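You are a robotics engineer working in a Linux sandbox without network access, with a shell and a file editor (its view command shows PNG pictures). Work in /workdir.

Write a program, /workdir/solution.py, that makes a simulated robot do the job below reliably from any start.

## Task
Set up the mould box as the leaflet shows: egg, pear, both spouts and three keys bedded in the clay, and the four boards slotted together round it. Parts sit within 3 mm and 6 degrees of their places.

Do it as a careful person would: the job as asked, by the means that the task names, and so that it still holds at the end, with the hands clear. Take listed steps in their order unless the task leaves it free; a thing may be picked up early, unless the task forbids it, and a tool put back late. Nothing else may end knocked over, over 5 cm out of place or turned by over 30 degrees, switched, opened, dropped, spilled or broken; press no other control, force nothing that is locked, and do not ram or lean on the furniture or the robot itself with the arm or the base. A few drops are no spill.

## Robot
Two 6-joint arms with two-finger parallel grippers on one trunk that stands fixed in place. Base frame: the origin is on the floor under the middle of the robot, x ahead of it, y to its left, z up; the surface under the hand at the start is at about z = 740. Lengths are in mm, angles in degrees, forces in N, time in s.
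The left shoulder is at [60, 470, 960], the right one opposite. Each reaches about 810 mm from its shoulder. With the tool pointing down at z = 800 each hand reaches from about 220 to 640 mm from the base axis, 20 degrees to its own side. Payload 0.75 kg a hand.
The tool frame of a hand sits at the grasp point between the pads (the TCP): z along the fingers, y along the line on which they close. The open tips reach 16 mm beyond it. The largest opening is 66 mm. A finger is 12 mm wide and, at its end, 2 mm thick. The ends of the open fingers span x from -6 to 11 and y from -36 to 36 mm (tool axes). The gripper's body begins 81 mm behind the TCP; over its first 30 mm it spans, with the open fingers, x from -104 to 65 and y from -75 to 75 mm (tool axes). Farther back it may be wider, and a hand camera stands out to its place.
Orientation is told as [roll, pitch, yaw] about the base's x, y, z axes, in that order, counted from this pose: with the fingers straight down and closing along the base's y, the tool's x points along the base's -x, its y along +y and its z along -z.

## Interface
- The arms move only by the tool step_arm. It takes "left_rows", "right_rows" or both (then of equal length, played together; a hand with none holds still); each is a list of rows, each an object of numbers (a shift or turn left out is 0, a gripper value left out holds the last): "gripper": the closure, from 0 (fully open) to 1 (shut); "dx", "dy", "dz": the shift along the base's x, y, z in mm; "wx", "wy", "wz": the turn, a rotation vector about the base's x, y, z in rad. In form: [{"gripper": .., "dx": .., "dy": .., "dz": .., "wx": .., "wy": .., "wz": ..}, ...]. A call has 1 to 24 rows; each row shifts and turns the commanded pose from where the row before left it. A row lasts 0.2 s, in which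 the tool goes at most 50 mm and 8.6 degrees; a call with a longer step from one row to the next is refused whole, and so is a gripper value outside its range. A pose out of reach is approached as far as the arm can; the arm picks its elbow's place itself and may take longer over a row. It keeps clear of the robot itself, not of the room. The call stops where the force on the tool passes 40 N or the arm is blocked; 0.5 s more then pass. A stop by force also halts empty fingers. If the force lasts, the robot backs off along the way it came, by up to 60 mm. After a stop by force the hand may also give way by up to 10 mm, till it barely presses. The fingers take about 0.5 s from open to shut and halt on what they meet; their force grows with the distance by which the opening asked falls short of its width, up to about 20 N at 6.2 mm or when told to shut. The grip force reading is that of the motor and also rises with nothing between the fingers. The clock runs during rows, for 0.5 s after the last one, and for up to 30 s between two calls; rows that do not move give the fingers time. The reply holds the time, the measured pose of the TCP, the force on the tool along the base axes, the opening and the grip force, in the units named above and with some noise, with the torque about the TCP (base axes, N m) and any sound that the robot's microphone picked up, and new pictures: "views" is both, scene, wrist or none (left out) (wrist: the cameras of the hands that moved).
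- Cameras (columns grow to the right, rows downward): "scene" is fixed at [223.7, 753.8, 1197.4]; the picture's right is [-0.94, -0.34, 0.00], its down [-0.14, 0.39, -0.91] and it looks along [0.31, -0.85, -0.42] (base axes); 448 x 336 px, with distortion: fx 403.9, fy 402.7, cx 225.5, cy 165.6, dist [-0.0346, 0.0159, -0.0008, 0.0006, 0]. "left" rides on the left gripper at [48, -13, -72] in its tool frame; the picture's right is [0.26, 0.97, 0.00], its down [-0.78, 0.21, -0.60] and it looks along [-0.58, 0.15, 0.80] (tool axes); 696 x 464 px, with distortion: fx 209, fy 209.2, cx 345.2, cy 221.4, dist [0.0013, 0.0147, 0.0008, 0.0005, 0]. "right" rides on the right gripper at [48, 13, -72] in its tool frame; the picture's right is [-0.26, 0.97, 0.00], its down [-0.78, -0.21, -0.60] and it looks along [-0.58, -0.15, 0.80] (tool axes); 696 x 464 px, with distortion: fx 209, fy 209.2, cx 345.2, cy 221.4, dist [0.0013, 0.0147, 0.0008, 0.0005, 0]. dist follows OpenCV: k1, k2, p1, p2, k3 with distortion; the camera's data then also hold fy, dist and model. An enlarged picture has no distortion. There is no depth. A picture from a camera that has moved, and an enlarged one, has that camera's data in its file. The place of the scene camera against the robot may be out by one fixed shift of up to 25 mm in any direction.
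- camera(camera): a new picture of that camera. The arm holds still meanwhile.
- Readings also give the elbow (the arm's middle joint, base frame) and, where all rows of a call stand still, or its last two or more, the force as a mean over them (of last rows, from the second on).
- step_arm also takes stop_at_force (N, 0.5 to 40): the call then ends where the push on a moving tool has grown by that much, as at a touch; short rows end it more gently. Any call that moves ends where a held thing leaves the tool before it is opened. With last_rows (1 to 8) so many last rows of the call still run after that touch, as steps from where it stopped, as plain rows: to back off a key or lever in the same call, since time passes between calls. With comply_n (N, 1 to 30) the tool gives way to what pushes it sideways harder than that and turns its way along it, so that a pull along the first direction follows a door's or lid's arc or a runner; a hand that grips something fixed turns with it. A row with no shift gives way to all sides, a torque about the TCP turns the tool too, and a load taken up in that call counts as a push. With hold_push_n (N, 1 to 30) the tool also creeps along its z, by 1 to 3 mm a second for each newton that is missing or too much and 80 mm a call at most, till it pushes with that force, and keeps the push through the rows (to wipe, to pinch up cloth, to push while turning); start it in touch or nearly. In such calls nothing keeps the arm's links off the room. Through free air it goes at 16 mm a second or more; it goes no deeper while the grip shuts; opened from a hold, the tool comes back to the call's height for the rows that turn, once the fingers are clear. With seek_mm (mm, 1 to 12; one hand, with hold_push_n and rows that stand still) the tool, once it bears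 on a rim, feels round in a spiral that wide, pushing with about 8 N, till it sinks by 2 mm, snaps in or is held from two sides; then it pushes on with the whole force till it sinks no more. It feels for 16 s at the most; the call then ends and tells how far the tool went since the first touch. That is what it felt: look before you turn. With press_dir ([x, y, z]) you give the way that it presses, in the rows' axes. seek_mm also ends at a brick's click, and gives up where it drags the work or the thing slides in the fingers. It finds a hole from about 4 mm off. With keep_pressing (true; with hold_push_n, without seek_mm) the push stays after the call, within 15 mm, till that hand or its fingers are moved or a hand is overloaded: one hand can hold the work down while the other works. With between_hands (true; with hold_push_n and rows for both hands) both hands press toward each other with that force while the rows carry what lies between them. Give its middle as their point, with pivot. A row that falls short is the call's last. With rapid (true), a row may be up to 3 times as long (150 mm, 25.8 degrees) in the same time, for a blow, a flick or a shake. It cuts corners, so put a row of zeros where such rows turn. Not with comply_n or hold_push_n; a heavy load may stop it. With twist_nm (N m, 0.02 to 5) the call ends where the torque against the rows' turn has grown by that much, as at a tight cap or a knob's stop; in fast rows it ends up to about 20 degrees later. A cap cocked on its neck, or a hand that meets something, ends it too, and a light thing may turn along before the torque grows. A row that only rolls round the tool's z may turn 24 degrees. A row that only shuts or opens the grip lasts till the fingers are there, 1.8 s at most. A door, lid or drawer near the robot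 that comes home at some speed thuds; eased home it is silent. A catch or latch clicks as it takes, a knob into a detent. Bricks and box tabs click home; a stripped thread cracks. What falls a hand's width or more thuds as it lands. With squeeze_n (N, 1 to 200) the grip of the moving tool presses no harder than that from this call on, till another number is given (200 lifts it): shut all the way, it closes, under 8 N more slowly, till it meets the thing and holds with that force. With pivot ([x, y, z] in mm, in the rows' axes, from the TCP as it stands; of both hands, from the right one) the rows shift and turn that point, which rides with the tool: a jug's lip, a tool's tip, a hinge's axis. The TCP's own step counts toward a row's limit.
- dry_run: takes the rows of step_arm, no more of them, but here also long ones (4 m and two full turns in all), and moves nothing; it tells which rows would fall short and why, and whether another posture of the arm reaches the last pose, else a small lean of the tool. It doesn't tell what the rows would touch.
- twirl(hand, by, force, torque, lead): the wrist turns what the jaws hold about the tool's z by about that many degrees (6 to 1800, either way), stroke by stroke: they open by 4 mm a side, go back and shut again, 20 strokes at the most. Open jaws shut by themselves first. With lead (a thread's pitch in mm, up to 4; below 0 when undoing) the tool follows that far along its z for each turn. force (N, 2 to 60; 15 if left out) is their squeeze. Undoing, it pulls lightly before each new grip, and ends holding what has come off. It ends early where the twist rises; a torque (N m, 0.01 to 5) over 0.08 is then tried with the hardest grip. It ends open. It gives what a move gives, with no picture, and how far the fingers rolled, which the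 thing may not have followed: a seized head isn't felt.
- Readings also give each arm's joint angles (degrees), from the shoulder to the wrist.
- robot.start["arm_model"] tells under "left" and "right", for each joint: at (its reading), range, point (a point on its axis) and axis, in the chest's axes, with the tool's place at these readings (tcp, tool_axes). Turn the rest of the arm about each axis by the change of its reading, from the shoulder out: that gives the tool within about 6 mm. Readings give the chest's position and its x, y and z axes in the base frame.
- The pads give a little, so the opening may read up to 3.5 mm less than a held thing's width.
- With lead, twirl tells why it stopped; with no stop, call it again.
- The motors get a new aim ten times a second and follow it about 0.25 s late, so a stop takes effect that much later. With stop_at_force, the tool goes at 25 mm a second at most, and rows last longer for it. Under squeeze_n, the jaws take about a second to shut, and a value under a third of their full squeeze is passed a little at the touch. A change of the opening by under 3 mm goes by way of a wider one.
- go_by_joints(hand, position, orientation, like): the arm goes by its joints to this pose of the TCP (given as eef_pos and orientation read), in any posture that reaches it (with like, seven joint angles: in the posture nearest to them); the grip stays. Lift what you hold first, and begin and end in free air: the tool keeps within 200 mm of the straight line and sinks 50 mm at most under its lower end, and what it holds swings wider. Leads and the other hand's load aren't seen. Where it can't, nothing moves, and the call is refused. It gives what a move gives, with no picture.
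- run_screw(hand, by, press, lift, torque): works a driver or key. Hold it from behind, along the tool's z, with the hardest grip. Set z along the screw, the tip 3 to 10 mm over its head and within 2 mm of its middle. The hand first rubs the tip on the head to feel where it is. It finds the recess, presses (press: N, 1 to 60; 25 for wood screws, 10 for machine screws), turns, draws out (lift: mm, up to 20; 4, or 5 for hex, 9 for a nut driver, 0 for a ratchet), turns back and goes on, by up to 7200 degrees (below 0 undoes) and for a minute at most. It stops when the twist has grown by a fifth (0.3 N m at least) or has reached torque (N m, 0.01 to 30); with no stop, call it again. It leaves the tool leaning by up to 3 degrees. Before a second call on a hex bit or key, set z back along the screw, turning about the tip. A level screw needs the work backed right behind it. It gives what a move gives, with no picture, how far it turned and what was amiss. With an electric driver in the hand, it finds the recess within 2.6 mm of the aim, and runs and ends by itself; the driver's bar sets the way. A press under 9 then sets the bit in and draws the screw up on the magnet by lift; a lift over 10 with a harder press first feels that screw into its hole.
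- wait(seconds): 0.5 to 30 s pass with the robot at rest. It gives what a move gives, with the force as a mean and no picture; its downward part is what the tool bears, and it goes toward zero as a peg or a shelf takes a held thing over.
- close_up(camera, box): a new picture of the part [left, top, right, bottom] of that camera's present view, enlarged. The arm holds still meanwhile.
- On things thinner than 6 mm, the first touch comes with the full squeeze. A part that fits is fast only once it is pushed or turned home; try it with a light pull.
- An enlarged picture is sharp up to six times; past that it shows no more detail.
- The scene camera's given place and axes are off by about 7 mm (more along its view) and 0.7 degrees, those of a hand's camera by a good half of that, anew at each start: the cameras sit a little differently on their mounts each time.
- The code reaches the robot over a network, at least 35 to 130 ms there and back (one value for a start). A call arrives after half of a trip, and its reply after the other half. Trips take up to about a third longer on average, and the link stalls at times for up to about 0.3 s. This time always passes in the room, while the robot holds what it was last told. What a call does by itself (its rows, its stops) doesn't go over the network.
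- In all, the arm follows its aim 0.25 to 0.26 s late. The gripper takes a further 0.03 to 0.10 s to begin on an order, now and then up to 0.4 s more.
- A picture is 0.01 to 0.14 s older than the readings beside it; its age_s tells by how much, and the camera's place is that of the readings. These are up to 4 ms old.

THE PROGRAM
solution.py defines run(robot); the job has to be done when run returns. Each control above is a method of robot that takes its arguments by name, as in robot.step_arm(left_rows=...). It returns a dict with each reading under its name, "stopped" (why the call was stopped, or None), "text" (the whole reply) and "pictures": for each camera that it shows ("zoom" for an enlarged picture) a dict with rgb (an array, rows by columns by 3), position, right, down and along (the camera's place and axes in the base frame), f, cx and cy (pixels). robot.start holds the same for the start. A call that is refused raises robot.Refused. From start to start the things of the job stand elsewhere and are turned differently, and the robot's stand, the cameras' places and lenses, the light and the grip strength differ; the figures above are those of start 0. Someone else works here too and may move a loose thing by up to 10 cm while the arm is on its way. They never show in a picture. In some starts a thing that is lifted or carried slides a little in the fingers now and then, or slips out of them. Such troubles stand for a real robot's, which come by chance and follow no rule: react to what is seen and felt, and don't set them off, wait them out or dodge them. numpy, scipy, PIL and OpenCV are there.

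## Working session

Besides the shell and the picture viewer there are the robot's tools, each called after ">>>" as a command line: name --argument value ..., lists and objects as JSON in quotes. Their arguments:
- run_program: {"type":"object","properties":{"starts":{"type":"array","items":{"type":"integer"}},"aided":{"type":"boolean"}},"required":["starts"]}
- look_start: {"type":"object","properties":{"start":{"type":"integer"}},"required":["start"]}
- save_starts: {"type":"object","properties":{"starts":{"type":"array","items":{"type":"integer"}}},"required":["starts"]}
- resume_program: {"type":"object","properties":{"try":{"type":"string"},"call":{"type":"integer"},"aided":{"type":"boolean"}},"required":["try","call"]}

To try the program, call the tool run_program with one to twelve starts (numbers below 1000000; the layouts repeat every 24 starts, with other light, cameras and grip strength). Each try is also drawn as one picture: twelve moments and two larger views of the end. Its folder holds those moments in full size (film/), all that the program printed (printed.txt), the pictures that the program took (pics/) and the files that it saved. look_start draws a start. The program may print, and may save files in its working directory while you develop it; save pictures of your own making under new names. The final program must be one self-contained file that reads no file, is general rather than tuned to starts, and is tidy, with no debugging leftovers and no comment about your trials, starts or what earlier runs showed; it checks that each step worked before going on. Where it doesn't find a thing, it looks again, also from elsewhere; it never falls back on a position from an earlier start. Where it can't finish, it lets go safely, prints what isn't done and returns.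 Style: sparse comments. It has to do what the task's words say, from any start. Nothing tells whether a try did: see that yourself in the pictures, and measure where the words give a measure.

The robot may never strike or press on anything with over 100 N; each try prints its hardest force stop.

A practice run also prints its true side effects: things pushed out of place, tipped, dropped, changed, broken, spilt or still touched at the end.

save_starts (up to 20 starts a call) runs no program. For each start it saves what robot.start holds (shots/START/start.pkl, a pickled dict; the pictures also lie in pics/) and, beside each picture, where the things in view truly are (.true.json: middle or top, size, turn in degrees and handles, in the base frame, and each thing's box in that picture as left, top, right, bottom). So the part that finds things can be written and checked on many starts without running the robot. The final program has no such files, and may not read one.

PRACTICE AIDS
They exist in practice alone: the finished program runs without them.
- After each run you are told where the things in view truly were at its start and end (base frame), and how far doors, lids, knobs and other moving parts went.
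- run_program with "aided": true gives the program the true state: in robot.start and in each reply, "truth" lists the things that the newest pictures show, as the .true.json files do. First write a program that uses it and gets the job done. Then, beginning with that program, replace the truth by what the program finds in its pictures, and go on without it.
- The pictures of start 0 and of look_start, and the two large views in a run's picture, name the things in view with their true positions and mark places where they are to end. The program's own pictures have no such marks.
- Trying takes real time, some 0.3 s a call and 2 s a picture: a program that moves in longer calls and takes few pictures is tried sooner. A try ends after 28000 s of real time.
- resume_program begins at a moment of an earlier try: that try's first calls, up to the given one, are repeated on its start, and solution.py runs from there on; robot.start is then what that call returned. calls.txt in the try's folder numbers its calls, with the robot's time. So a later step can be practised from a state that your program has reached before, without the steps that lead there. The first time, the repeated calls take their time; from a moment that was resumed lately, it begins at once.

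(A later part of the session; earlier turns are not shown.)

```bash
cd /workdir; cat dev/p8_world.py
```

```text
# ------------------------------------------------------ what the robot knows

# Where the hands look out from: x, y to the hand's own side, z, and the lean.
LOOKOUTS = ((340, 230, 1030, 0), (500, 230, 1020, 5), (520, 300, 1000, 25), (300, 430, 1000, -10),
            (400, 60, 1030, 10), (280, 150, 1000, -20), (500, 480, 1000, 15))
PARK = (330, 450, 1150, 15)
CLAY_MIDDLE = frame(40 * Z)
STOCK = collections.Counter(kind for kind, _ in PLACES)


class World:
    def __init__(self, robot):
        self.robot, self.arms = robot, [Arm(robot, hand) for hand in HANDS]
        self.arms[0].other, self.arms[1].other = self.arms[::-1]
        self.mould, self.rack, self.rack_home, self.filled = None, None, None, [0, 1, 2, 3]
        data = robot.start["pictures"]["scene"]
        self.scene, self.scene_cast, self.scene_known = camera_frame(data), colour_cast(data["rgb"]), False
        self.things, self.fixtures, self.free = [], [PLATFORM], np.zeros(GRID.shape[:2], bool)
        self.lost, self.missed, self.eyes, self.tried = [], [], [], []

    def bodies(self, skip=None):
        held = [arm.held for arm in self.arms]
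        return [t.body for t in (self.mould, self.rack, *self.things) if t and t is not skip and t not in held] + self.fixtures

    def riders(self, base):
        return [t for t in self.things if (t.place if base is self.mould else t.slot) is not None]

    def relocate(self, base, pose):
        for thing in self.riders(base):
            thing.pose = pose @ inv(base.pose) @ thing.pose
        base.pose = pose

    def forget(self, thing):
        """Give up a thing that is no longer where it was seen; with a board in the rack, at first the whole rack."""
        if thing.slot is None or thing.slot in self.missed:
            self.lost.append(thing)
            self.filled = [slot for slot in self.filled if slot != thing.slot]
        else:
            self.rack = None
            self.missed.append(thing.slot)
        self.things = [t for t in self.things if t is not thing and (self.rack or t.slot is None)]

    def occupant(self, index):
        return next((thing for thing in self.things if thing.place == index), None)

    def admit(self, kind, pose):
        """Take note of a thing that has been found, which may be in a place of its kind."""
        thing = Thing(kind, pose)
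        for index, (wanted, place) in enumerate(PLACES):
            shift, turn = offset(thing, self.mould.pose @ place)
            if wanted == kind and not self.occupant(index) and norm(shift) < 13 and turn < 20 * DEG:
                thing.place = index
        self.things.append(thing)

    def post(self, arm, x, y, z, lean):
        return frame((x, y * np.sign(SHOULDER[arm.hand][1]), z), hand_axes(0, lean * DEG))

    def park(self, arm):
        home = self.post(arm, *PARK)
        if norm(arm.target[:3, 3] - home[:3, 3]) > 20:
            arm.travel(home, self.bodies())

    def go(self, arm, T, gap=None):
        other = arm.other
        side, at = np.sign(SHOULDER[other.hand][1]), other.target[:3, 3]
        if side * (at[1] - T[1, 3]) < 330 or side * at[1] < 200 or at[2] < 950:
            self.park(other)
        arm.travel(T, self.bodies(), gap)

    # Calibration

    def find_fingers(self, arm):
        """Correct the camera's place on the hand by where it sees the open fingers."""
        for lookout in LOOKOUTS:
            view = arm.look_at(apply(arm.pose, 2 * Z), 42)
            view.blockers = []
            fit = best_fit([view], fingers(view.gap), [view.tool @ frame(step) for step in (0 * X, 4 * X, -4 * X, 4 * Z, -4 * Z)],
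                           [4, 4, 4, 0.005, 0.005, 0.005], 10)
            if fit.support > 0.6:
                arm.mount = inv(fit.pose) @ view.pose
                return
            self.go(arm, self.post(arm, *lookout))
        raise Trouble(f"the {arm.hand} camera doesn't show its fingers")

    def built(self):
        """The mould with what is known to sit in it."""
        return Group([(MOULD, np.eye(4))] + [(t.shape, inv(self.mould.pose) @ t.pose) for t in self.riders(self.mould) if t.seated])

    def fit_mould(self, view, guesses, rough=False):
        blockers = [t.body for t in self.things if not t.seated]
        sigma, reach = ([15, 15, 15, 0.05, 0.05, 0.07], 35) if rough else ([3, 3, 3, 0.012, 0.012, 0.015], 8)
        return best_fit([view], self.built(), guesses, sigma, reach, blockers, 40, 2 if rough else 0.7)

    def search_mould(self, view):
        guesses = [pose @ frame(R=rot(Z * turn * np.pi / 2)) for pose in match_pattern([view], MOULD_PATTERN, 1) for turn in range(4)]
        return self.fit_mould(view, guesses, True) if guesses else None

    def solve(self, sightings):
        """The joints' zero errors, and the mould's place on the table, that explain all sightings of it."""
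        def adopt(x):
            for arm, part in zip(self.arms, x[3:].reshape(2, 12)):
                arm.offsets, arm.extra = part[:6], nudge(part[6:])
            return flat(*x[:3])

        def misses(x):
            back = inv(adopt(x) @ CLAY_MIDDLE)
            return np.concatenate([weight @ as_six(back @ arm.frame_at(q) @ arm.mount @ seen) for arm, q, seen, weight in sightings]
                                  + [x[3:] / scale[3:]])

        scale = np.r_[20, 20, 0.05, np.tile(np.r_[np.array([1.5, 1, 1.5, 3, 3, 4]) * DEG, 1, 1, 2, [0.5 * DEG] * 3], 2)]
        start = np.r_[self.mould.pose[:2, 3], heading(self.mould.pose[:3, 0]),
                      np.concatenate([np.r_[arm.offsets, as_six(arm.extra)] for arm in self.arms])]
        self.mould.pose = adopt(least_squares(misses, start, x_scale=scale, loss="soft_l1", f_scale=2.0, max_nfev=15).x)

    def calibrate(self):
        views = []
        for number, lookout in enumerate(LOOKOUTS):
            for arm in self.arms:
                self.go(arm, self.post(arm, *lookout), OPEN)
                if number == 0:
                    self.find_fingers(arm)
                views.append(arm.look())
            scene = Picture(self.robot.camera(camera="scene")["pictures"]["scene"], self.scene, self.scene_cast)
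            scene.blockers = self.arms[0].limbs + self.arms[1].limbs
            guesses = match_pattern(views + [scene], MOULD_PATTERN, 1)
            if guesses:
                self.mould = Thing("mould", guesses[0])
                try:
                    return views + self.study_mould()
                except Trouble:
                    self.mould = None
        raise Trouble("the mould was not found")

    def study_mould(self):
        views, sightings, tall = [], [], [(solid(((0, 900), (-700, 700), (0, TABLE + 100))), np.eye(4))]
        self.fixtures += tall
        try:
            for arm in self.arms:
                tried, count = [arm.goal], 0
                while count < 5:
                    frames, cost = viewpoints(arm, apply(self.mould.pose, 40 * Z), 240, self.bodies())
                    if len(tried) > count + 4 or not len(frames):
                        raise Trouble("the mould doesn't show clearly")
                    q = inverse(arm.hand, frames)[0]
                    novelty = np.min([norm((q - other) * [2, 2, 2, 1.5, 1.5, 0.5]) for other in tried], 0)
                    choice = (cost - 4 * np.minimum(novelty, 1.3) * (count > 0) + 0.4 * abs(q - arm.goal).max(1)**2
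                              + 5 * (novelty < 0.3)).argmin()
                    self.go(arm, frames[choice])
                    tried.append(arm.goal)
                    view = arm.look()
                    fit = self.fit_mould(view, [self.mould.pose], True) if count else None
                    if not fit or fit.support < 0.68:
                        fit = self.search_mould(view)
                    views.append(view)
                    if fit and fit.support > 0.62:
                        if sightings and angle(fit.pose[:3, 0], self.mould.pose[:3, 0]) > 30 * DEG:
                            continue
                        noise = fit.covariance + np.diag(np.r_[[0.7] * 3, [0.2 * DEG] * 3]**2)
                        sightings.append((arm, view.q, inv(view.pose) @ fit.pose @ CLAY_MIDDLE, np.linalg.inv(np.linalg.cholesky(noise))))
                        if len(sightings) == 1:
                            self.mould.pose = fit.pose
                        self.solve(sightings)
                        count += 1
        finally:
            self.fixtures.pop()
        return views

    # Taking stock

    def level_under(self, view, pixel):
        for height, half in ((CLAY_TOP, (CLAY_X, CLAY_Y)), (SLATE_TOP, (110, 100))):
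            if (abs(apply(inv(self.mould.pose), view.on_level(pixel, TABLE + height + 10))[:2]) < half).all():
                return TABLE + height
        return TABLE

    def shows(self, arm, point, radius):
        eye = arm.pose @ arm.mount
        p = apply(inv(eye), point)
        ring = point + radius * np.r_[np.eye(3), -np.eye(3)]
        return (norm(p) < 430 and (abs(p[:2]) < p[2] * np.array([1.1, 0.85])).all() and eye[2, 3] - point[2] > 0.75 * norm(p)
                and not hidden(eye[:3, 3], ring, [(fingers(round(arm.gap)), arm.pose)], 2).any())

    def face(self, point, distance):
        """Bring the handiest camera to look at a point, from another side than the last few times."""
        options = []
        for arm, far in itertools.product(self.arms, (distance, 1.4 * distance)):
            frames, cost = viewpoints(arm, point, far, self.bodies())
            if len(frames) and not arm.held:
                cost = cost + abs(inverse(arm.hand, frames)[0] - arm.goal).max(1) + (far > distance)
                for eye in self.eyes[-2:]:
                    cost += 3 * np.exp(-(norm((frames @ arm.mount)[:, :3, 3] - eye) / 70)**2)
                options.append((cost.min(), arm, frames[cost.argmin()]))
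        if not options:
            raise Trouble("no hand can look there")
        _, arm, T = min(options, key=lambda option: option[0])
        self.go(arm, T, OPEN)
        self.eyes.append((T @ arm.mount)[:3, 3])
        return arm

    def identify(self, view, kind, point, blockers):
        pixels = [pixel for _, pixel in blobs(view, kind)] or [view.project(point)]
        pixel = min(pixels, key=lambda pixel: norm(pixel - view.project(point)))
        fit = fit_resting(view, kind, pixel, self.level_under(view, pixel), blockers)
        return fit if fit.support > 0.7 and fit.seen > 2.5 * PARTS[kind].size else None

    def examine(self, kind, point):
        """The small part at this point, if there is one; from nearer by unless it shows well from where a hand is."""
        def look(arm):
            return self.identify(arm.look_at(point, PARTS[kind].size + 22), kind, point, self.bodies())

        fits = [look(arm) for arm in self.arms if self.shows(arm, point, PARTS[kind].size)]
        if not any(fit and fit.support > 0.88 for fit in fits):
            with contextlib.suppress(Trouble):
                fits.append(look(self.face(point, 240)))
        return max(filter(None, fits), key=lambda fit: fit.support, default=None)

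    def lacking(self, kind):
        return STOCK[kind] - sum(thing.kind == kind for thing in self.things)

    def gather_parts(self, views, refuted, least):
        for kind in PARTS:
            clues = []
            for view in views if self.lacking(kind) else ():
                for weight, pixel in blobs(view, kind):
                    point = view.on_level(pixel, self.level_under(view, pixel) + (SPOUT_HIGH if kind == "spout" else RESTS[kind][0][0]))
                    if not hidden(view.eye, point[None], [t.body for t in self.things if t.kind in BOARDS], 8)[0]:
                        clues.append((weight, point))
            ranked = [(sum(w for w, other in clues if norm(other - point) < 18) + weight, point) for weight, point in clues]
            for weight, point in sorted(ranked, key=lambda clue: -clue[0]):
                known = [t.pose[:3, 3] for t in self.things if t.kind == kind] + refuted[kind]
                if not self.lacking(kind) or weight < least or any(norm(point - other) < 22 for other in known):
                    continue
                fit = self.examine(kind, point)
                if fit and all(norm(fit.pose[:3, 3] - t.pose[:3, 3]) > 14 for t in self.things):
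                    self.admit(kind, fit.pose)
                    if kind == "spout" and abs(fit.pose[2, 3] - TABLE - SPOUT_HIGH) < 4:
                        self.fixtures.append((SPOUT_STAND, flat(*fit.pose[:2, 3], heading(fit.pose[:3, 2]))))
                else:
                    refuted[kind].append(point)

    def fit_rack(self, view, guesses):
        """The rack with the boards that should be in it; it looks much the same one slot along, so that is tried too."""
        shape = Group([(RACK, np.eye(4))] + [(BOARDS[RACKED[slot][0]], RACKED[slot][1]) for slot in self.filled])
        others = [t.body for t in (self.mould, *self.things) if t.slot is None]
        fit = best_fit([view], shape, [near for pose in guesses for near in around(pose, 14)], [10, 10, 3, 0.01, 0.01, 0.07], 20, others, 70)
        for _ in range(2):
            rivals = [best_fit([view], shape, [fit.pose @ flat(0, y, turn, 0)], [3, 3, 2, 0.01, 0.01, 0.02], 6, others, 70)
                      for y in (-46, 0, 46) for turn in (0, np.pi)]
            fit = max([fit] + rivals, key=lambda fit: fit.seen * (fit.support - 0.4))
        return fit

    def sight_rack(self, guess):
        """Look at the rack from above; true if it is about there."""
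        for _ in range(2):
            view = self.face(apply(guess, 50 * Z), 320).look()
            fit = self.fit_rack(view, [guess] + match_pattern([view], rack_pattern(self.filled), 2))
            guess, moved = flat(*fit.pose[:2, 3], heading(fit.pose[:3, 0])), norm(fit.pose[:2, 3] - guess[:2, 3])
            if moved < 35 or fit.support < 0.4:
                break
        if fit.support < 0.5 or fit.seen < 400:
            return False
        self.rack = Thing("rack", guess)
        self.rack_home = guess if self.rack_home is None else self.rack_home
        self.things = [t for t in self.things if t.slot is None] + [Thing(RACKED[s][0], guess @ RACKED[s][1], s) for s in self.filled]
        return True

    def gather_boards(self, views):
        return self.rack or any(map(self.sight_rack, match_pattern(views, rack_pattern(self.filled), 2)))

    def hunt(self, kind, point):
        """Look from several sides for a thing that has fallen or been moved near this point."""
        views, point = [], np.r_[point[:2], TABLE + 30]
        for _ in range(3):
            views.append(self.face(point, 300).look_at(point, 170))
            fit = fit_fallen(views, kind, self.bodies()) if len(views) > 1 else None
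            self.detail = hunted(self, kind, views, fit)
            if fit and fit.support > (0.8 if len(views) == 2 else 0.55):
                return self.admit(kind, fit.pose)

    def complete_stock(self):
        return self.rack and not any(map(self.lacking, STOCK))

    def take_stock(self, earlier=()):
        """Look round till every thing of the job is known."""
        while self.lost:
            thing = self.lost.pop()
            self.hunt(thing.kind, thing.pose[:3, 3])
        views, refuted = list(earlier), {kind: [] for kind in STOCK}
        for view in views:
            view.refresh()
        for number, lookout in enumerate(LOOKOUTS):
            if self.complete_stock():
                break
            if not (earlier and number == 0):
                for arm in self.arms:
                    self.go(arm, self.post(arm, *lookout), OPEN)
                    views.append(arm.look())
                self.gather_boards(views)
                self.gather_parts(views, refuted, 0.9 if number < 3 else 0.4 if number < 6 else 0.1)
                for kind in STOCK if self.rack and number in (3, 6) else ():
                    for pose in swarm(views[-6:], kind, self.bodies(), 2) if self.lacking(kind) else ():
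                        if self.lacking(kind):
                            self.hunt(kind, pose[:3, 3])
        for view in views:
            self.free |= from_above(view, "table", 0)[0] > 0.6

    # Close looks

    def spectacle(self, arm):
        return 0.55 * apply(self.mould.pose, 30 * Z) + 0.45 * (arm.pose[:3, 3] - 30 * Z)

    def watch(self, arm):
        """Bring the other hand's camera to where it sees this hand's load from the side, and the mould with it."""
        other, point, bodies = arm.other, self.spectacle(arm), self.bodies() + arm.limbs + [arm.held.body]
        if other.watching or other.held:
            return
        found = [viewpoints(other, point, distance, bodies, slant) for distance in (340, 440) for slant in (0.45, 0.9)]
        frames, cost = (np.concatenate(part) for part in zip(*found))
        sights = point - (frames @ other.mount)[:, :3, 3]
        elbow, wrist, tip = arm.joint_points
        spine = np.r_[np.linspace(elbow, wrist, 6), np.linspace(wrist, tip, 5)]
        apart = np.min([norm((frames @ [0, 0, -back, 1])[:, None, :3] - spine).min(1) for back in (0, 100, 200)], 0)
        cost += (12 * (1 - abs(unit(sights) @ arm.pose[:3, 1]))**2 + norm(sights) / 150 + beyond(unit(sights)[:, 2], -0.6, 0.1)
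                 + beyond(-apart, -300, 30) + 0.3 * abs(inverse(other.hand, frames)[0] - other.goal).max(1))
        cost[(apart < 240) | (frames[:, 2, 3] < TABLE + 130)] = np.inf
        if np.isfinite(cost).any():
            other.travel(frames[cost.argmin()], bodies, OPEN)
            other.watching = True
            self.detail = log("watch", cost.min(), apart[cost.argmin()], sights[cost.argmin()], tool(frames[cost.argmin()]))

    def from_aside(self, arm, mould):
        """The watching hand's picture, or else the fixed camera's, placed so that the mould has this pose; none if it's hidden."""
        other = arm.other
        if other.watching:
            picture, limbs = other.look_at(self.spectacle(arm), 135), arm.limbs
        else:
            data = enlarge(self.robot, "scene", self.scene, apply(mould, 55 * Z), 85 if self.scene_known else 130)
            picture, limbs = Picture(data, self.scene, self.scene_cast), arm.limbs + other.limbs
        own, rough = picture.blockers, not (other.watching or self.scene_known)
        picture.blockers = own + limbs
        fit = self.fit_mould(picture, around(mould, 20 if rough else 4), rough)
        if fit.support < 0.54 or fit.seen < 350:
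            return []
        move = mould @ inv(fit.pose)
        picture.pose, picture.blockers = move @ picture.pose, [(shape, move @ pose) for shape, pose in own] + limbs
        if not other.watching:
            self.scene, self.scene_known = picture.pose, True
        return [picture]

    def sight_mould(self, view):
        """The mould's pose as this view has it."""
        fit = self.fit_mould(view, around(self.mould.pose, 4))
        if fit.support < 0.6:
            fit = max([fit, self.fit_mould(view, around(self.mould.pose, 25), True), self.search_mould(view) or fit],
                      key=lambda fit: fit.support)
        if fit.support < 0.55 or fit.seen < 150:
            raise Trouble("the mould doesn't show clearly")
        self.relocate(self.mould, flat(*apply(fit.pose, 40 * Z)[:2], heading(fit.pose[:3, 0])))
        return fit.pose

    def fit_held(self, arm, views):
        """Update how the hand holds its thing: much as it was taken, unless it shows to have slid."""
        thing, tool = arm.held, arm.pose
        about = tool @ frame((PAD_X, 0, TIP - 3))
        sigma, loose = [2, 0.5, 2, 0.012, 0.03, 0.05], [3, 0.7, 3, 0.05, 0.12, 0.12]
        if thing.kind in BOARDS and not by_tab(thing.kind, arm.grasp):
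            sigma, loose = [1.5, 0.5, 1.5, 0.012, 0.02, 0.012], [5, 0.5, 5, 0.012, 0.1, 0.012]
        if thing.kind == "key":
            sigma[3:] = 0.006, 0.008, 0.02
        best = Fit(views, thing.shape, tool @ inv(arm.taken), sigma, 5, self.bodies(), about)
        for x, z, pitch in ((0, 0, 0), (0, 0, 0.2), (0, 0, -0.2), (0, 5, 0), (5, 0, 0), (-5, 0, 0), (0, 0, 0.45), (0, 0, -0.45)):
            if best.support < 0.8:
                start = about @ nudge(np.array([x, 0, z, 0, pitch, 0])) @ inv(about) @ tool @ inv(arm.grasp)
                fit = Fit(views, thing.shape, start, loose, 10, self.bodies(), about)
                if fit.support > best.support + 0.06:
                    best, arm.taken = fit, inv(fit.pose) @ tool
        if best.support < 0.45:
            raise Trouble(f"the {thing.kind} doesn't show in the hand")
        thing.pose, arm.grasp = best.pose, inv(best.pose) @ tool
        return best

    def refit(self, arm, thing):
        """Look again at a thing that is to be picked up."""
        others = self.bodies(thing)
        if thing.kind in BOARDS:
            guesses = around(thing.pose, 6) + around(thing.pose, 14)[1:]
            sigma = [3, 2, 0.5, 0.02, 0.005, 0.02] if thing.pose[2, 2] > 0.999 else [3, 2, 3, 0.03, 0.03, 0.03]
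            fit = best_fit([arm.look()], thing.shape, guesses, sigma, 8, others, enough=0.75)
            fit = fit if fit.support > 0.5 else None
        else:
            view = arm.look_at(thing.pose[:3, 3], thing.shape.size + 22)
            fit = self.identify(view, thing.kind, thing.pose[:3, 3], others)
            if not fit or fit.support < 0.9:
                local = Fit([view], thing.shape, thing.pose, [3, 3, 3, 0.08, 0.08, 1e-3], 6, others)
                fit = local if local.support > (fit.support if fit else 0.7) else fit
        if not fit:
            self.forget(thing)
            raise Trouble(f"the {thing.kind} is not where it was")
        pose = nearest_turn(thing.kind, fit.pose, thing.pose)
        if thing.slot is not None:
            rack = pose @ inv(RACKED[thing.slot][1])
            self.relocate(self.rack, flat(*rack[:2, 3], heading(rack[:3, 0])))
        thing.pose = pose
        self.detail = log("refit support", fit.support, fit.seen)
```

```bash
cd /workdir; cat dev/p7_find.py dev/p6_arm.py
```

```text
# -------------------------------------------------------------- finding things

CELL = 4.0
GRID = np.stack(np.meshgrid(np.arange(170, 830, CELL), np.arange(-640, 640, CELL), indexing="ij"), -1)
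# Seen from above: material, level, and patches (x from, to, y from, to, weight).
MOULD_PATTERN = [("clay", CLAY_TOP, [(-CLAY_X, CLAY_X, -CLAY_Y, CLAY_Y, 2.0), (-100, 100, -90, 90, -1.6)]),
                 ("slate", SLATE_TOP, [(-110, 110, -100, 100, 0.8), (-75, 75, -70, 70, -0.4)])]


def rack_pattern(slots):
    boards = [(material, 80, [(-80, 80, pose[1, 3] - 9, pose[1, 3] + 9, 2 / (len(slots) + 1) * (1 if kind == own else -0.8))
                              for kind, pose in (RACKED[slot] for slot in slots)])
              for material, own in (("white", "long"), ("wood", "short")) if slots]
    return boards + [("wood", 20, [(-40, 40, -88, 88, 0.7), (-60, 60, -115, 115, -0.6)])]


def from_above(view, material, height):
    """How much each cell at this height looks like the material, and whether the view shows it."""
    points = np.dstack([GRID, np.full(GRID.shape[:2], TABLE + height)])
    pixels = view.project(points)
    shown = view.inside(pixels) & (norm(points - view.eye) < 2.6 * (view.eye[2] - TABLE))
    shown[shown] = ~hidden(view.eye, points[shown], view.blockers, 1.5)
    return view.likeness(pixels, material) * shown, shown


def match_pattern(views, pattern, count):
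    """The flat poses at which the pattern matches best."""
    maps = []
    for material, height, _ in pattern:
        found, shown = np.sum([from_above(view, material, height) for view in views], 0)
        maps.append(np.float32(found / (shown + 0.2)))
    around = np.stack(np.meshgrid(*[np.arange(-38, 39) * CELL] * 2, indexing="ij"), -1)
    matches = []
    for yaw in np.arange(0, 360, 6) * DEG:
        x, y = np.moveaxis(around @ rot(Z * yaw)[:2, :2], -1, 0)
        score = 0
        for found, (_, _, patches) in zip(maps, pattern):
            masks = [((x > a) & (x < b) & (y > c) & (y < d), weight) for a, b, c, d, weight in patches]
            score += cv2.filter2D(found, -1, np.float32(sum(mask * weight / mask.sum() for mask, weight in masks)),
                                  borderType=cv2.BORDER_CONSTANT)
        matches.append((score.max(), yaw, GRID[np.unravel_index(score.argmax(), score.shape)]))
    chosen = []
    for score, yaw, at in sorted(matches, key=lambda match: -match[0]):
        if score > 0.15 and all(abs(wrap(yaw - other)) > 20 * DEG or norm(at - place) > 40 for other, place in chosen):
            chosen.append((yaw, at))
    return [flat(*at, yaw) for yaw, at in chosen[:count]]


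def best_fit(views, shape, guesses, sigma, reach, blockers=(), lift=0.0, enough=2.0):
    best = None
    for guess in guesses:
        fit = Fit(views, shape, guess, sigma, reach, blockers, guess @ frame(lift * Z))
        if best is None or fit.support > best.support:
            best = fit
        if best.support > enough:
            break
    return best


def around(pose, distance):
    return [pose @ frame(distance * step) for step in (0 * X, Y, -Y, X, -X)]


def bumps(view, mask, radius):
    """The mask with its large patches, such as the leaflet, cut down to what juts out over the table."""
    _, labels, stats, _ = cv2.connectedComponentsWithStats(mask)
    core = cv2.distanceTransform(np.uint8(likeness(view.tones, "table") < 0.5), cv2.DIST_L2, 5) > 1.6 * radius
    bulk = cv2.distanceTransform(np.uint8(~core), cv2.DIST_L2, 5) < 1.7 * radius
    return mask * ~(bulk & (stats[labels, cv2.CC_STAT_AREA] > 6 * radius**2))


def blobs(view, kind):
    """Patches that have a small part's colour and could have its size, each with how likely it is one."""
    shape = PARTS[kind]
    mask = np.uint8(likeness(view.tones, MATERIALS[shape.material]) > 0.45)
    girth = shape.profile[:, 1].max()
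    radius = view.focal[0] * girth / (view.eye[2] - TABLE)
    if radius > 20:
        mask = cv2.morphologyEx(cv2.morphologyEx(mask, cv2.MORPH_CLOSE, np.ones((3, 3))), cv2.MORPH_OPEN, np.ones((5, 5)))
    if kind == "egg":
        mask = bumps(view, mask, radius)
    _, _, stats, middles = cv2.connectedComponentsWithStats(mask)
    ring = np.array([rot(Z * a)[0] for a in np.arange(16) * np.pi / 8]) * (shape.size + 16)
    found = []
    for (*_, width, height, area), middle in zip(stats[1:], middles[1:]):
        point = view.on_level(middle, TABLE + 20)
        p = apply(inv(view.pose), point)
        share = area / (np.pi * (view.focal[0] * girth / p[2])**2 * norm(p) / p[2])
        if (0.2 < share < 2.6 and area > max(12, 0.35 * width * height) and (abs(point[:2] - [465, 0]) < [285, 600]).all()
                and norm(p) < 2.4 * (view.eye[2] - TABLE)):
            outside = view.project(point + ring)
            ground = np.maximum(view.likeness(outside, "table"), view.likeness(outside, "wood")).mean()
            found.append(((0.1 + ground) * np.exp(-np.log(share)**2 / 2), middle))
    return sorted(found, key=lambda blob: -blob[0])


def fit_resting(view, kind, pixel, level, blockers):
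    """A small part's pose from where its middle shows, if it rests on this level or, for a spout, on its stand."""
    fits = []
    for height, rise in RESTS[kind] + [(SPOUT_HIGH, 0)] * (kind == "spout" and level == TABLE):
        point, upright = view.on_level(pixel, level + height), rise > 1
        sigma = [7, 7, 1, 0.01, 0.01, 1e-3] if upright else [7, 7, 1, 1e-3, 0.03, 0.25]
        for toward in [0] if upright else np.arange(10) * np.pi / 5:
            fits.append(Fit([view], PARTS[kind], resting(point, toward, rise), sigma, 8, blockers, frame(point, rot(Z * toward))))
    return max(fits, key=lambda fit: fit.support * min(fit.seen / (3 * PARTS[kind].size), 1))


def evidence(view, shape, bodies):
    """How much each third pixel speaks for a thing of this shape's colour that isn't one of the known bodies."""
    like = likeness(view.tones[::3, ::3], MATERIALS[shape.material])
    pixels = np.stack(np.meshgrid(*[np.arange(0, size, 3) for size in view.size]), -1)
    ends = view.on_level(pixels, TABLE).reshape(-1, 3)

    def behind(bodies):
        return hidden(view.eye, ends, bodies, 2).reshape(like.shape)

    if MATERIALS[shape.material] == "white":
        brightness = view.tones[::3, ::3, 2]
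        like = like * np.clip((brightness / np.median(brightness) - 0.9) / 0.2, 0, 1)
    found = np.where(behind(bodies), np.maximum(2 * like - 1, -0.3), 2 * like - 1)
    found[behind(view.blockers + [body for body in bodies if body[0].material == shape.material])] = 0
    return np.float32(found * (abs(ends[:, 0] - 470) < 320).reshape(like.shape)), pixels


def swarm(views, kind, bodies, count):
    """Likely poses of a thing that lies anyhow: guesses are shaken till they cover its colour in all views."""
    shape, rng = SHAPES[kind], np.random.default_rng(len(views))
    tips = np.array(shape.tips)
    inner = rng.uniform(tips.min(0), tips.max(0), (400, 3))
    inner, maps = inner[shape.distance(inner) < 0][:70], [evidence(view, shape, bodies) for view in views]

    def merit(R, p):
        total = 0
        for view, (found, _) in zip(views, maps):
            pixels = np.float32(view.project(inner @ R.transpose(0, 2, 1) + p[:, None]).clip(-99, 9999) / 3)
            area = abs((unit(p - view.eye) * R[:, :, 1]).sum(1)) + 0.15 if kind in BOARDS else 1
            total = total + area * cv2.remap(found, pixels, None, cv2.INTER_LINEAR, borderValue=-0.1).mean(1)
        return total

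    def settled(R, p):
        low = -(R[:, 2] @ tips.T).min(1)
        return R, np.c_[p[:, :2], np.clip(p[:, 2], TABLE + low, TABLE + low + 100)]

    seeds = np.concatenate([view.on_level(pixels[found > 0.3], TABLE + 110 * rng.random((found > 0.3).sum())**2)
                            for view, (found, pixels) in zip(views, maps)])
    if not len(seeds):
        return []
    R = Rotation.random(6000, random_state=rng).as_matrix()
    R, p = settled(R, rng.choice(seeds, len(R)) - np.einsum("nij,nj->ni", R, rng.choice(inner, len(R))) * 0.7)
    keep = np.argsort(-merit(R, p))[:120]
    for shake in np.geomspace(0.4, 0.02, 28):
        noise = shake * rng.normal(size=(2, len(keep), 9, 3)) * (np.arange(9) > 0)[:, None]
        R, p = settled(Rotation.from_rotvec(noise[0].reshape(-1, 3)).as_matrix() @ np.repeat(R[keep], 9, 0),
                       np.repeat(p[keep], 9, 0) + 0.5 * shape.size * noise[1].reshape(-1, 3))
        scores = merit(R, p)
        keep = scores.reshape(-1, 9).argmax(1) + 9 * np.arange(len(keep))
    poses = []
    for i in sorted(keep[scores[keep] > 0.08 * len(views)], key=lambda i: -scores[i]):
        pose = frame(p[i], R[i])
        if len(poses) < count and all(stride(nearest_turn(kind, pose, other), other, 0.3 * shape.size, 25 * DEG) > 1 for other in poses):
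            poses.append(pose)
    return poses


def fit_fallen(views, kind, bodies):
    """The best fit of a thing that lies anyhow, if there is a good one."""
    shape, blockers = SHAPES[kind], [(body, lifted(pose, -1.5)) for body, pose in bodies]
    guesses = [pose @ frame(R=rot(X * turn)) for pose in swarm(views, kind, bodies, 8) for turn in (0, np.pi)]
    sigma = [8, 8, 8, 0.12, 0.08, 0.08] if kind in BOARDS else [4, 4, 4, 0.35, 0.35, 1e-3]
    fits = [Fit(views, shape, guess, sigma, 16 if kind in BOARDS else 8, blockers) for guess in guesses]
    fits = [fit for fit in fits if fit.seen > 2.5 * len(views) * shape.size
            and all(norm(fit.pose[:3, 3] - pose[:3, 3]) > 12 for body, pose in bodies if body is shape)]
    return max(fits, key=lambda fit: fit.support, default=None)


@functools.cache
def attitudes():
    return np.array([hand_axes(yaw * DEG, lean * DEG, toward * DEG) for yaw in range(-180, 180, 15)
                     for lean in (0, 15, 28, 40) for toward in (range(-90, 91, 30) if lean else [0])])


def viewpoints(arm, point, distance, bodies, slant=0.15):
    """Tool frames from which the hand's camera has the point in clear view, with their costs."""
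    sight = unit([-slant, -np.sign(arm.mount[1, 3]) * 0.12 * np.hypot(slant, 1), 1])
    frames = np.tile(np.eye(4), (len(attitudes()), 1, 1))
    frames[:, :3, :3], frames[:, :3, 3] = attitudes(), point - attitudes() @ (arm.mount[:3, 3] + distance * sight)
    cost = strain(arm.hand, frames) + beyond(np.arccos(-attitudes()[:, 2] @ sight), slant - 0.15, 35 * DEG)
    live = np.isfinite(cost) & (frames[:, 0, 3] < 690)
    frames, cost = frames[live], cost[live]
    clear = clearance(frames, np.r_[HOUSING_POINTS, finger_points(OPEN)], bodies) > 30
    return frames[clear], cost[clear]


# --------------------------------------------------------------------- an arm

# How far each soft joint trails its command, and how far it gives to each newton metre.
STICK = np.array([0.25, 0.75, 0.42, 0.1, 0.1, 0.28]) * DEG
GIVE = np.array([0, 0.12, 0.2, 0.3, 0.45, 0]) * DEG


def droop(hand, q):
    T, axes, points = forward(hand, q)
    weights = ((1, 7.8, 0.3 * points[1] + 0.7 * points[2]), (2, 7.4, (points[2] + points[4]) / 2), (4, 9.8, apply(T, -110 * Z)))
    return GIVE * sum((np.arange(6) <= last) * (np.cross(axes, points - at) @ Z) * weight / 1000 for last, weight, at in weights)


def camera_frame(data):
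    u, _, v = np.linalg.svd(np.c_[data["right"], data["down"], data["along"]])
    return frame(data["position"], u @ v)


def stride(A, B, shift, turn):
    return max(norm(B[:3, 3] - A[:3, 3]) / shift, norm(rotvec(A[:3, :3].T @ B[:3, :3])) / turn)


def enlarge(robot, camera, pose, point, radius):
    """An enlarged picture of a ball of this radius."""
    data = robot.start["pictures"][camera]
    size, p = np.array(data["rgb"].shape[1::-1]), apply(inv(pose), point)
    half = np.clip(data["f"] * radius * norm(p) / max(p[2], 1)**2, size[1] / 12, size[1] / 2) * size / size[1]
    middle = np.clip(p[:2] / max(p[2], 1) * data["f"] + [data["cx"], data["cy"]], half, size - half)
    return robot.close_up(camera=camera, box=np.round(np.r_[middle - half, middle + half]).astype(int).tolist())["pictures"]["zoom"]


class View(Picture):
    """A picture from a hand's camera, placed by that arm's calibration."""

    def __init__(self, arm, data):
        super().__init__(data, None, arm.cast)
        self.arm, self.gap, self.q = arm, round(arm.gap), arm.q
        self.refresh()

    def refresh(self):
        self.tool = self.arm.frame_at(self.q)
        self.pose, self.blockers = self.tool @ self.arm.mount, [(fingers(self.gap), self.tool)]


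class Arm:
    """Joint values are as the motors read them; frames are where the tool truly is."""

    def __init__(self, robot, hand):
        self.robot, self.hand, self.other = robot, hand, None
        self.offsets, self.extra, self.trim, self.way = np.zeros(6), np.eye(4), np.zeros(6), np.zeros(6)
        self.held, self.grasp, self.taken, self.closure, self.samples, self.watching = None, None, None, 0.0, 0, False
        self.read(robot.start)
        self.lose_track()
        data = robot.start["pictures"][hand]
        self.mount = inv(forward(hand, self.q)[0]) @ camera_frame(data)
        self.cast = colour_cast(data["rgb"])

    def read(self, reply):
        R = Rotation.from_euler("xyz", reply[self.hand + "_orientation"], degrees=True).as_matrix() @ hand_axes(0)
        self.q = inverse(self.hand, frame(reply[self.hand + "_eef_pos"], R))[0]
        self.gap, self.angles = reply[self.hand + "_finger_gap"], reply[self.hand + "_joint angles"]
        self.force = np.array(reply[self.hand + "_ft_force"]); self.moment = np.array(reply[self.hand + "_moment"]); self.detail = 0
        if self.held:
            self.held.pose = self.pose @ inv(self.grasp)

    def lose_track(self):
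        self.goal, self.unsure = self.q, True
        self.aim = self.command(self.q)

    def frame_at(self, q):
        return forward(self.hand, q + self.offsets)[0] @ self.extra

    def joints(self, T):
        q, span = inverse(self.hand, T @ inv(self.extra))
        if span > LONGEST + 5 or (q < JOINT_LOW - 4 * DEG).any() or (q > JOINT_HIGH + 4 * DEG).any():
            raise Trouble(f"a pose is out of the {self.hand} arm's reach")
        return q - self.offsets

    @property
    def pose(self):
        return self.frame_at(self.q)

    @property
    def target(self):
        return self.frame_at(self.goal)

    @property
    def joint_points(self):
        """Elbow, wrist and grasp point."""
        return np.r_[forward(self.hand, self.q + self.offsets)[2][[2, 4]], [self.pose[:3, 3]]]

    @property
    def limbs(self):
        elbow, wrist, _ = self.joint_points
        return [(FOREARM_SHAPE, frame(elbow, turn_onto(Z, wrist - elbow))), (HOUSING_SHAPE, self.pose), (fingers(round(self.gap)), self.pose)]

    def command(self, q):
        return forward(self.hand, q - droop(self.hand, q) + self.way * STICK + self.trim)[0]

    def send(self, rows, **options):
        for i in range(0, len(rows), 24):
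            reply = self.robot.step_arm(**{self.hand + "_rows": rows[i:i + 24]}, **options)
            self.read(reply)
            self.other.read(reply)
            if reply["stopped"]:
                self.lose_track()
                raise Trouble(f"the {self.hand} arm stopped: {reply['stopped']}")

    def follow(self, path, hold=1, gap=None):
        """One row for each set of joints, with the joints' lag made up for."""
        rows = []
        for q in path:
            self.way = np.clip(self.way + (q - self.goal) / (0.1 * STICK), -1, 1)
            aim = self.command(q)
            count = int(stride(self.aim, aim, 48, 8.3 * DEG)) + 1
            step = np.r_[aim[:3, 3] - self.aim[:3, 3], rotvec(aim[:3, :3] @ self.aim[:3, :3].T)] / count
            rows += [dict(zip(("dx", "dy", "dz", "wx", "wy", "wz"), step.tolist())) for _ in range(count)]
            self.goal, self.aim = q, aim
        if gap is not None:
            rows[0]["gripper"] = self.closure = float(np.clip(1 - gap / OPEN, 0, 1))
        self.send(rows + [{"dx": 0.0}] * hold)

    def grip(self, gap, steps=1):
        closure = float(np.clip(1 - gap / OPEN, 0, 1))
        self.send([{"gripper": c} for c in np.linspace(self.closure, closure, steps + 1)[1:].tolist()])
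        self.closure = closure

    def straight(self, *frames, step=8.0):
        path, start = [], self.target
        for end in frames:
            count = int(stride(start, end, step, step / 300)) + 1
            path += [self.joints(blend(start, end, (i + 1) / count)) for i in range(count)]
            start = end
        return path

    def move(self, *frames, step=8.0, **options):
        self.follow(self.straight(*frames, step=step), **options)

    def arrive(self, T, onward, tolerance=1.0, tries=3):
        """Come to T with each joint already going the way that leads on by `onward`; repeat till it is met."""
        goal = self.joints(T)
        ahead = goal - self.joints(shifted(T, -unit(onward)))
        way = np.where(abs(ahead) > 0.004 * STICK, np.sign(ahead), np.where(self.way < 0, -1, 1))
        start = goal - way * np.maximum(abs(ahead) * 8, 0.6 * STICK + 0.15 * DEG)
        for _ in range(tries):
            self.follow([(self.goal + start) / 2, start, start, *np.linspace(start, goal, 5)[1:]])
            miss = self.pose[:3, 3] - T[:3, 3]
            along = miss @ unit(onward)
            if norm(miss) > 11:
                raise Trouble(f"something is in the {self.hand} hand's way")
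            if norm(miss - along * unit(onward)) < tolerance and abs(along) < 2 * tolerance \
                    and stride(self.pose, T, np.inf, 0.8 * DEG) < tolerance:
                return True
            self.learn()
        return False

    def learn(self):
        """Each move ends a little off at random, so the misses are averaged."""
        self.samples += 1
        self.trim = np.clip(self.trim + max(1.4 / (self.samples + 1), 0.35) * (self.goal - self.q), -2 * DEG, 2 * DEG)

    def slide(self, T, dip=0):
        """Go to T against a load, making up for what the arm gives; a pull lifts the hand by about `dip`."""
        start, self.unsure = self.target, True
        self.trim = self.trim + self.joints(lifted(start, -dip)) - self.goal
        count = int(stride(start, T, 12, 1)) + 1
        for i in [*range(1, count + 1), count]:
            self.move(blend(start, T, i / count), step=3)
            if norm(self.pose[:3, 3] - self.target[:3, 3]) > 36:
                raise Trouble("something is in the way")
            self.learn()

    def raised(self, q, height):
        T = lifted(self.frame_at(q), height)
        wrist = apply(T, -HAND * Z) - SHOULDER[self.hand]
        found = inverse(self.hand, shifted(T, -unit(wrist) * max(norm(wrist) - LONGEST + 6, 0)) @ inv(self.extra))[0] - self.offsets
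        if found[4] > 12 * DEG and abs(found - q)[[3, 5]].max() < 35 * DEG and abs(found[5]) < JOINT_HIGH[5] + 3 * DEG:
            return found
        return q - height / 500 * np.eye(6)[1]

    def travel(self, T, bodies, gap=None):
        """Go to T by the lowest way that keeps the hand and its load off the bodies."""
        goal = self.joints(T)
        points = np.r_[HOUSING_POINTS, finger_points(round(max(self.gap, gap or 0)))]
        if self.held:
            shape = self.held.shape
            load = shape.edges[::6, :3] if self.held.kind in BOARDS else shape.tips[::3]
            points = np.r_[points, with_margin(apply(inv(self.grasp), load), 0)]
        best = None
        for up, down in sorted(itertools.product((0, 35, 70, 110, 160), repeat=2), key=sum):
            stops = [self.goal, self.raised(self.goal, up), self.raised(goal, down), goal]
            path = np.concatenate([np.linspace(a, b, count, endpoint=False) for a, b, count in zip(stops, stops[1:], (5, 30, 5))] + [[goal]])
            frames = np.array([self.frame_at(q) for q in path])
            length = np.r_[0, np.cumsum([stride(a, b, 1, 0.25 * DEG) + 1e-6 for a, b in zip(frames, frames[1:])])]
            room = clearance(frames, points, bodies)
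            wanted = np.minimum(25, np.minimum(room[0] - 2 + 0.15 * length, room[-1] - 2 + 0.15 * (length[-1] - length)))
            if best is None or (room - wanted).min() > best[0]:
                best = (room - wanted).min(), path, length
            if best[0] >= 0:
                break
        if best[0] < -12:
            raise Trouble(f"no clear way for the {self.hand} hand")
        _, path, length = best
        count = int(length[-1] / 27) + 3
        t = np.arange(1, count + 1) / count
        marks = length[-1] * (t - 0.07 * np.sin(2 * np.pi * t))
        self.trim, self.samples, self.watching = np.zeros(6), 0, False
        self.follow(np.array([np.interp(marks, length, column) for column in path.T]).T, gap=gap)
        if room[-1] > 15 and (self.unsure or stride(self.pose, self.target, 8, 1.6 * DEG) > 1):
            self.synchronise()
        self.learn()

    def synchronise(self):
        """Rows only tell changes; this makes the commanded pose known again."""
        euler = Rotation.from_matrix(self.aim[:3, :3] @ hand_axes(0)).as_euler("xyz", degrees=True)
        try:
            self.read(self.robot.go_by_joints(hand=self.hand, position=self.aim[:3, 3].tolist(),
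                                              orientation=euler.tolist(), like=list(self.angles)))
            self.unsure = False
        except self.robot.Refused:
            pass

    def look(self):
        return View(self, self.robot.camera(camera=self.hand)["pictures"][self.hand])

    def look_at(self, point, radius):
        return View(self, enlarge(self.robot, self.hand, self.pose @ self.mount, point, radius))
```

>>> run_program --starts '[37]' --aided true

```text
start 37: the program crashed; ended at 118 s after 59 calls; force stops 0; side effects: none; picture: runs/028_start37/film.png
truly, at the start (base frame, mm): mould board middle [575.0, -58.0, 763.0], turned -92.0 degrees; clay egg middle [554.0, -405.0, 759.0], turned 30.0 degrees; pouring spout middle [424.0, -321.0, 774.0], turned -84.0 degrees; clay pear middle [390.0, -149.0, 757.0], turned 124.0 degrees; pouring spout middle [436.0, -430.0, 774.0], turned -84.0 degrees; mould key middle [383.0, -14.0, 753.0], turned 177.0 degrees; mould key middle [617.0, -304.0, 753.0], turned 49.0 degrees; mould key middle [286.0, -49.0, 753.0], turned 123.0 degrees; long board middle [466.0, 192.0, 788.0], turned -73.0 degrees; short board middle [510.0, 205.0, 788.0], turned -73.0 degrees; long board middle [554.0, 218.0, 788.0], turned -73.0 degrees; short board middle [598.0, 232.0, 788.0], turned -73.0 degrees; board rack middle [532.0, 212.0, 754.0], turned -73.0 degrees; model rest middle [413.0, -347.0, 755.0], turned -84.0 degrees; key block middle [556.0, -294.0, 748.0], turned -83.0 degrees
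truly, at the end (base frame, mm): mould board middle [575.0, -58.0, 763.0], turned -92.0 degrees; clay egg middle [554.0, -405.0, 759.0], turned 30.0 degrees; pouring spout middle [424.0, -321.0, 774.0], turned -84.0 degrees; clay pear middle [390.0, -149.0, 757.0], turned 124.0 degrees; pouring spout middle [436.0, -430.0, 774.0], turned -84.0 degrees; mould key middle [383.0, -14.0, 753.0], turned 177.0 degrees; mould key middle [617.0, -304.0, 753.0], turned 49.0 degrees; mould key middle [286.0, -49.0, 753.0], turned 123.0 degrees; long board middle [466.0, 192.0, 788.0], turned -73.0 degrees; short board middle [510.0, 205.0, 788.0], turned -73.0 degrees; long board middle [554.0, 218.0, 788.0], turned -73.0 degrees; short board middle [598.0, 232.0, 788.0], turned -73.0 degrees; key block middle [556.0, -294.0, 748.0], turned -83.0 degrees; board rack middle [532.0, 212.0, 754.0], turned -73.0 degrees; model rest middle [413.0, -347.0, 755.0], turned -84.0 degrees; leaflet middle [808.0, -113.0, 873.0], turned -88.0 degrees
59 118.1
Traceback (most recent call last):
  File "solution.py", line 2336, in run
    job.attempt(job.draw_mould); log("mould now", six(job.mould.pose))
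    ~~~~~~~~~~~^^^^^^^^^^^^^^^^
  File "solution.py", line 2135, in attempt
    self.persist(step, tries=3)
    ~~~~~~~~~~~~^^^^^^^^^^^^^^^
  File "solution.py", line 2115, in persist
    if step(*arguments):
       ~~~~^^^^^^^^^^^^
  File "solution.py", line 1959, in draw_mould
    self.drag(arm, self.mould, shift + 4 * unit(shift), 12)
    ~~~~~~~~~^^^^^^^^^^^^^^^^^^^^^^^^^^^^^^^^^^^^^^^^^^^^^^
  File "solution.py", line 1911, in drag
    arm.slide(shifted(start, shift), dip)
    ~~~~~~~~~^^^^^^^^^^^^^^^^^^^^^^^^^^^^
TypeError: slide() takes 2 positional arguments but 3 were given
```

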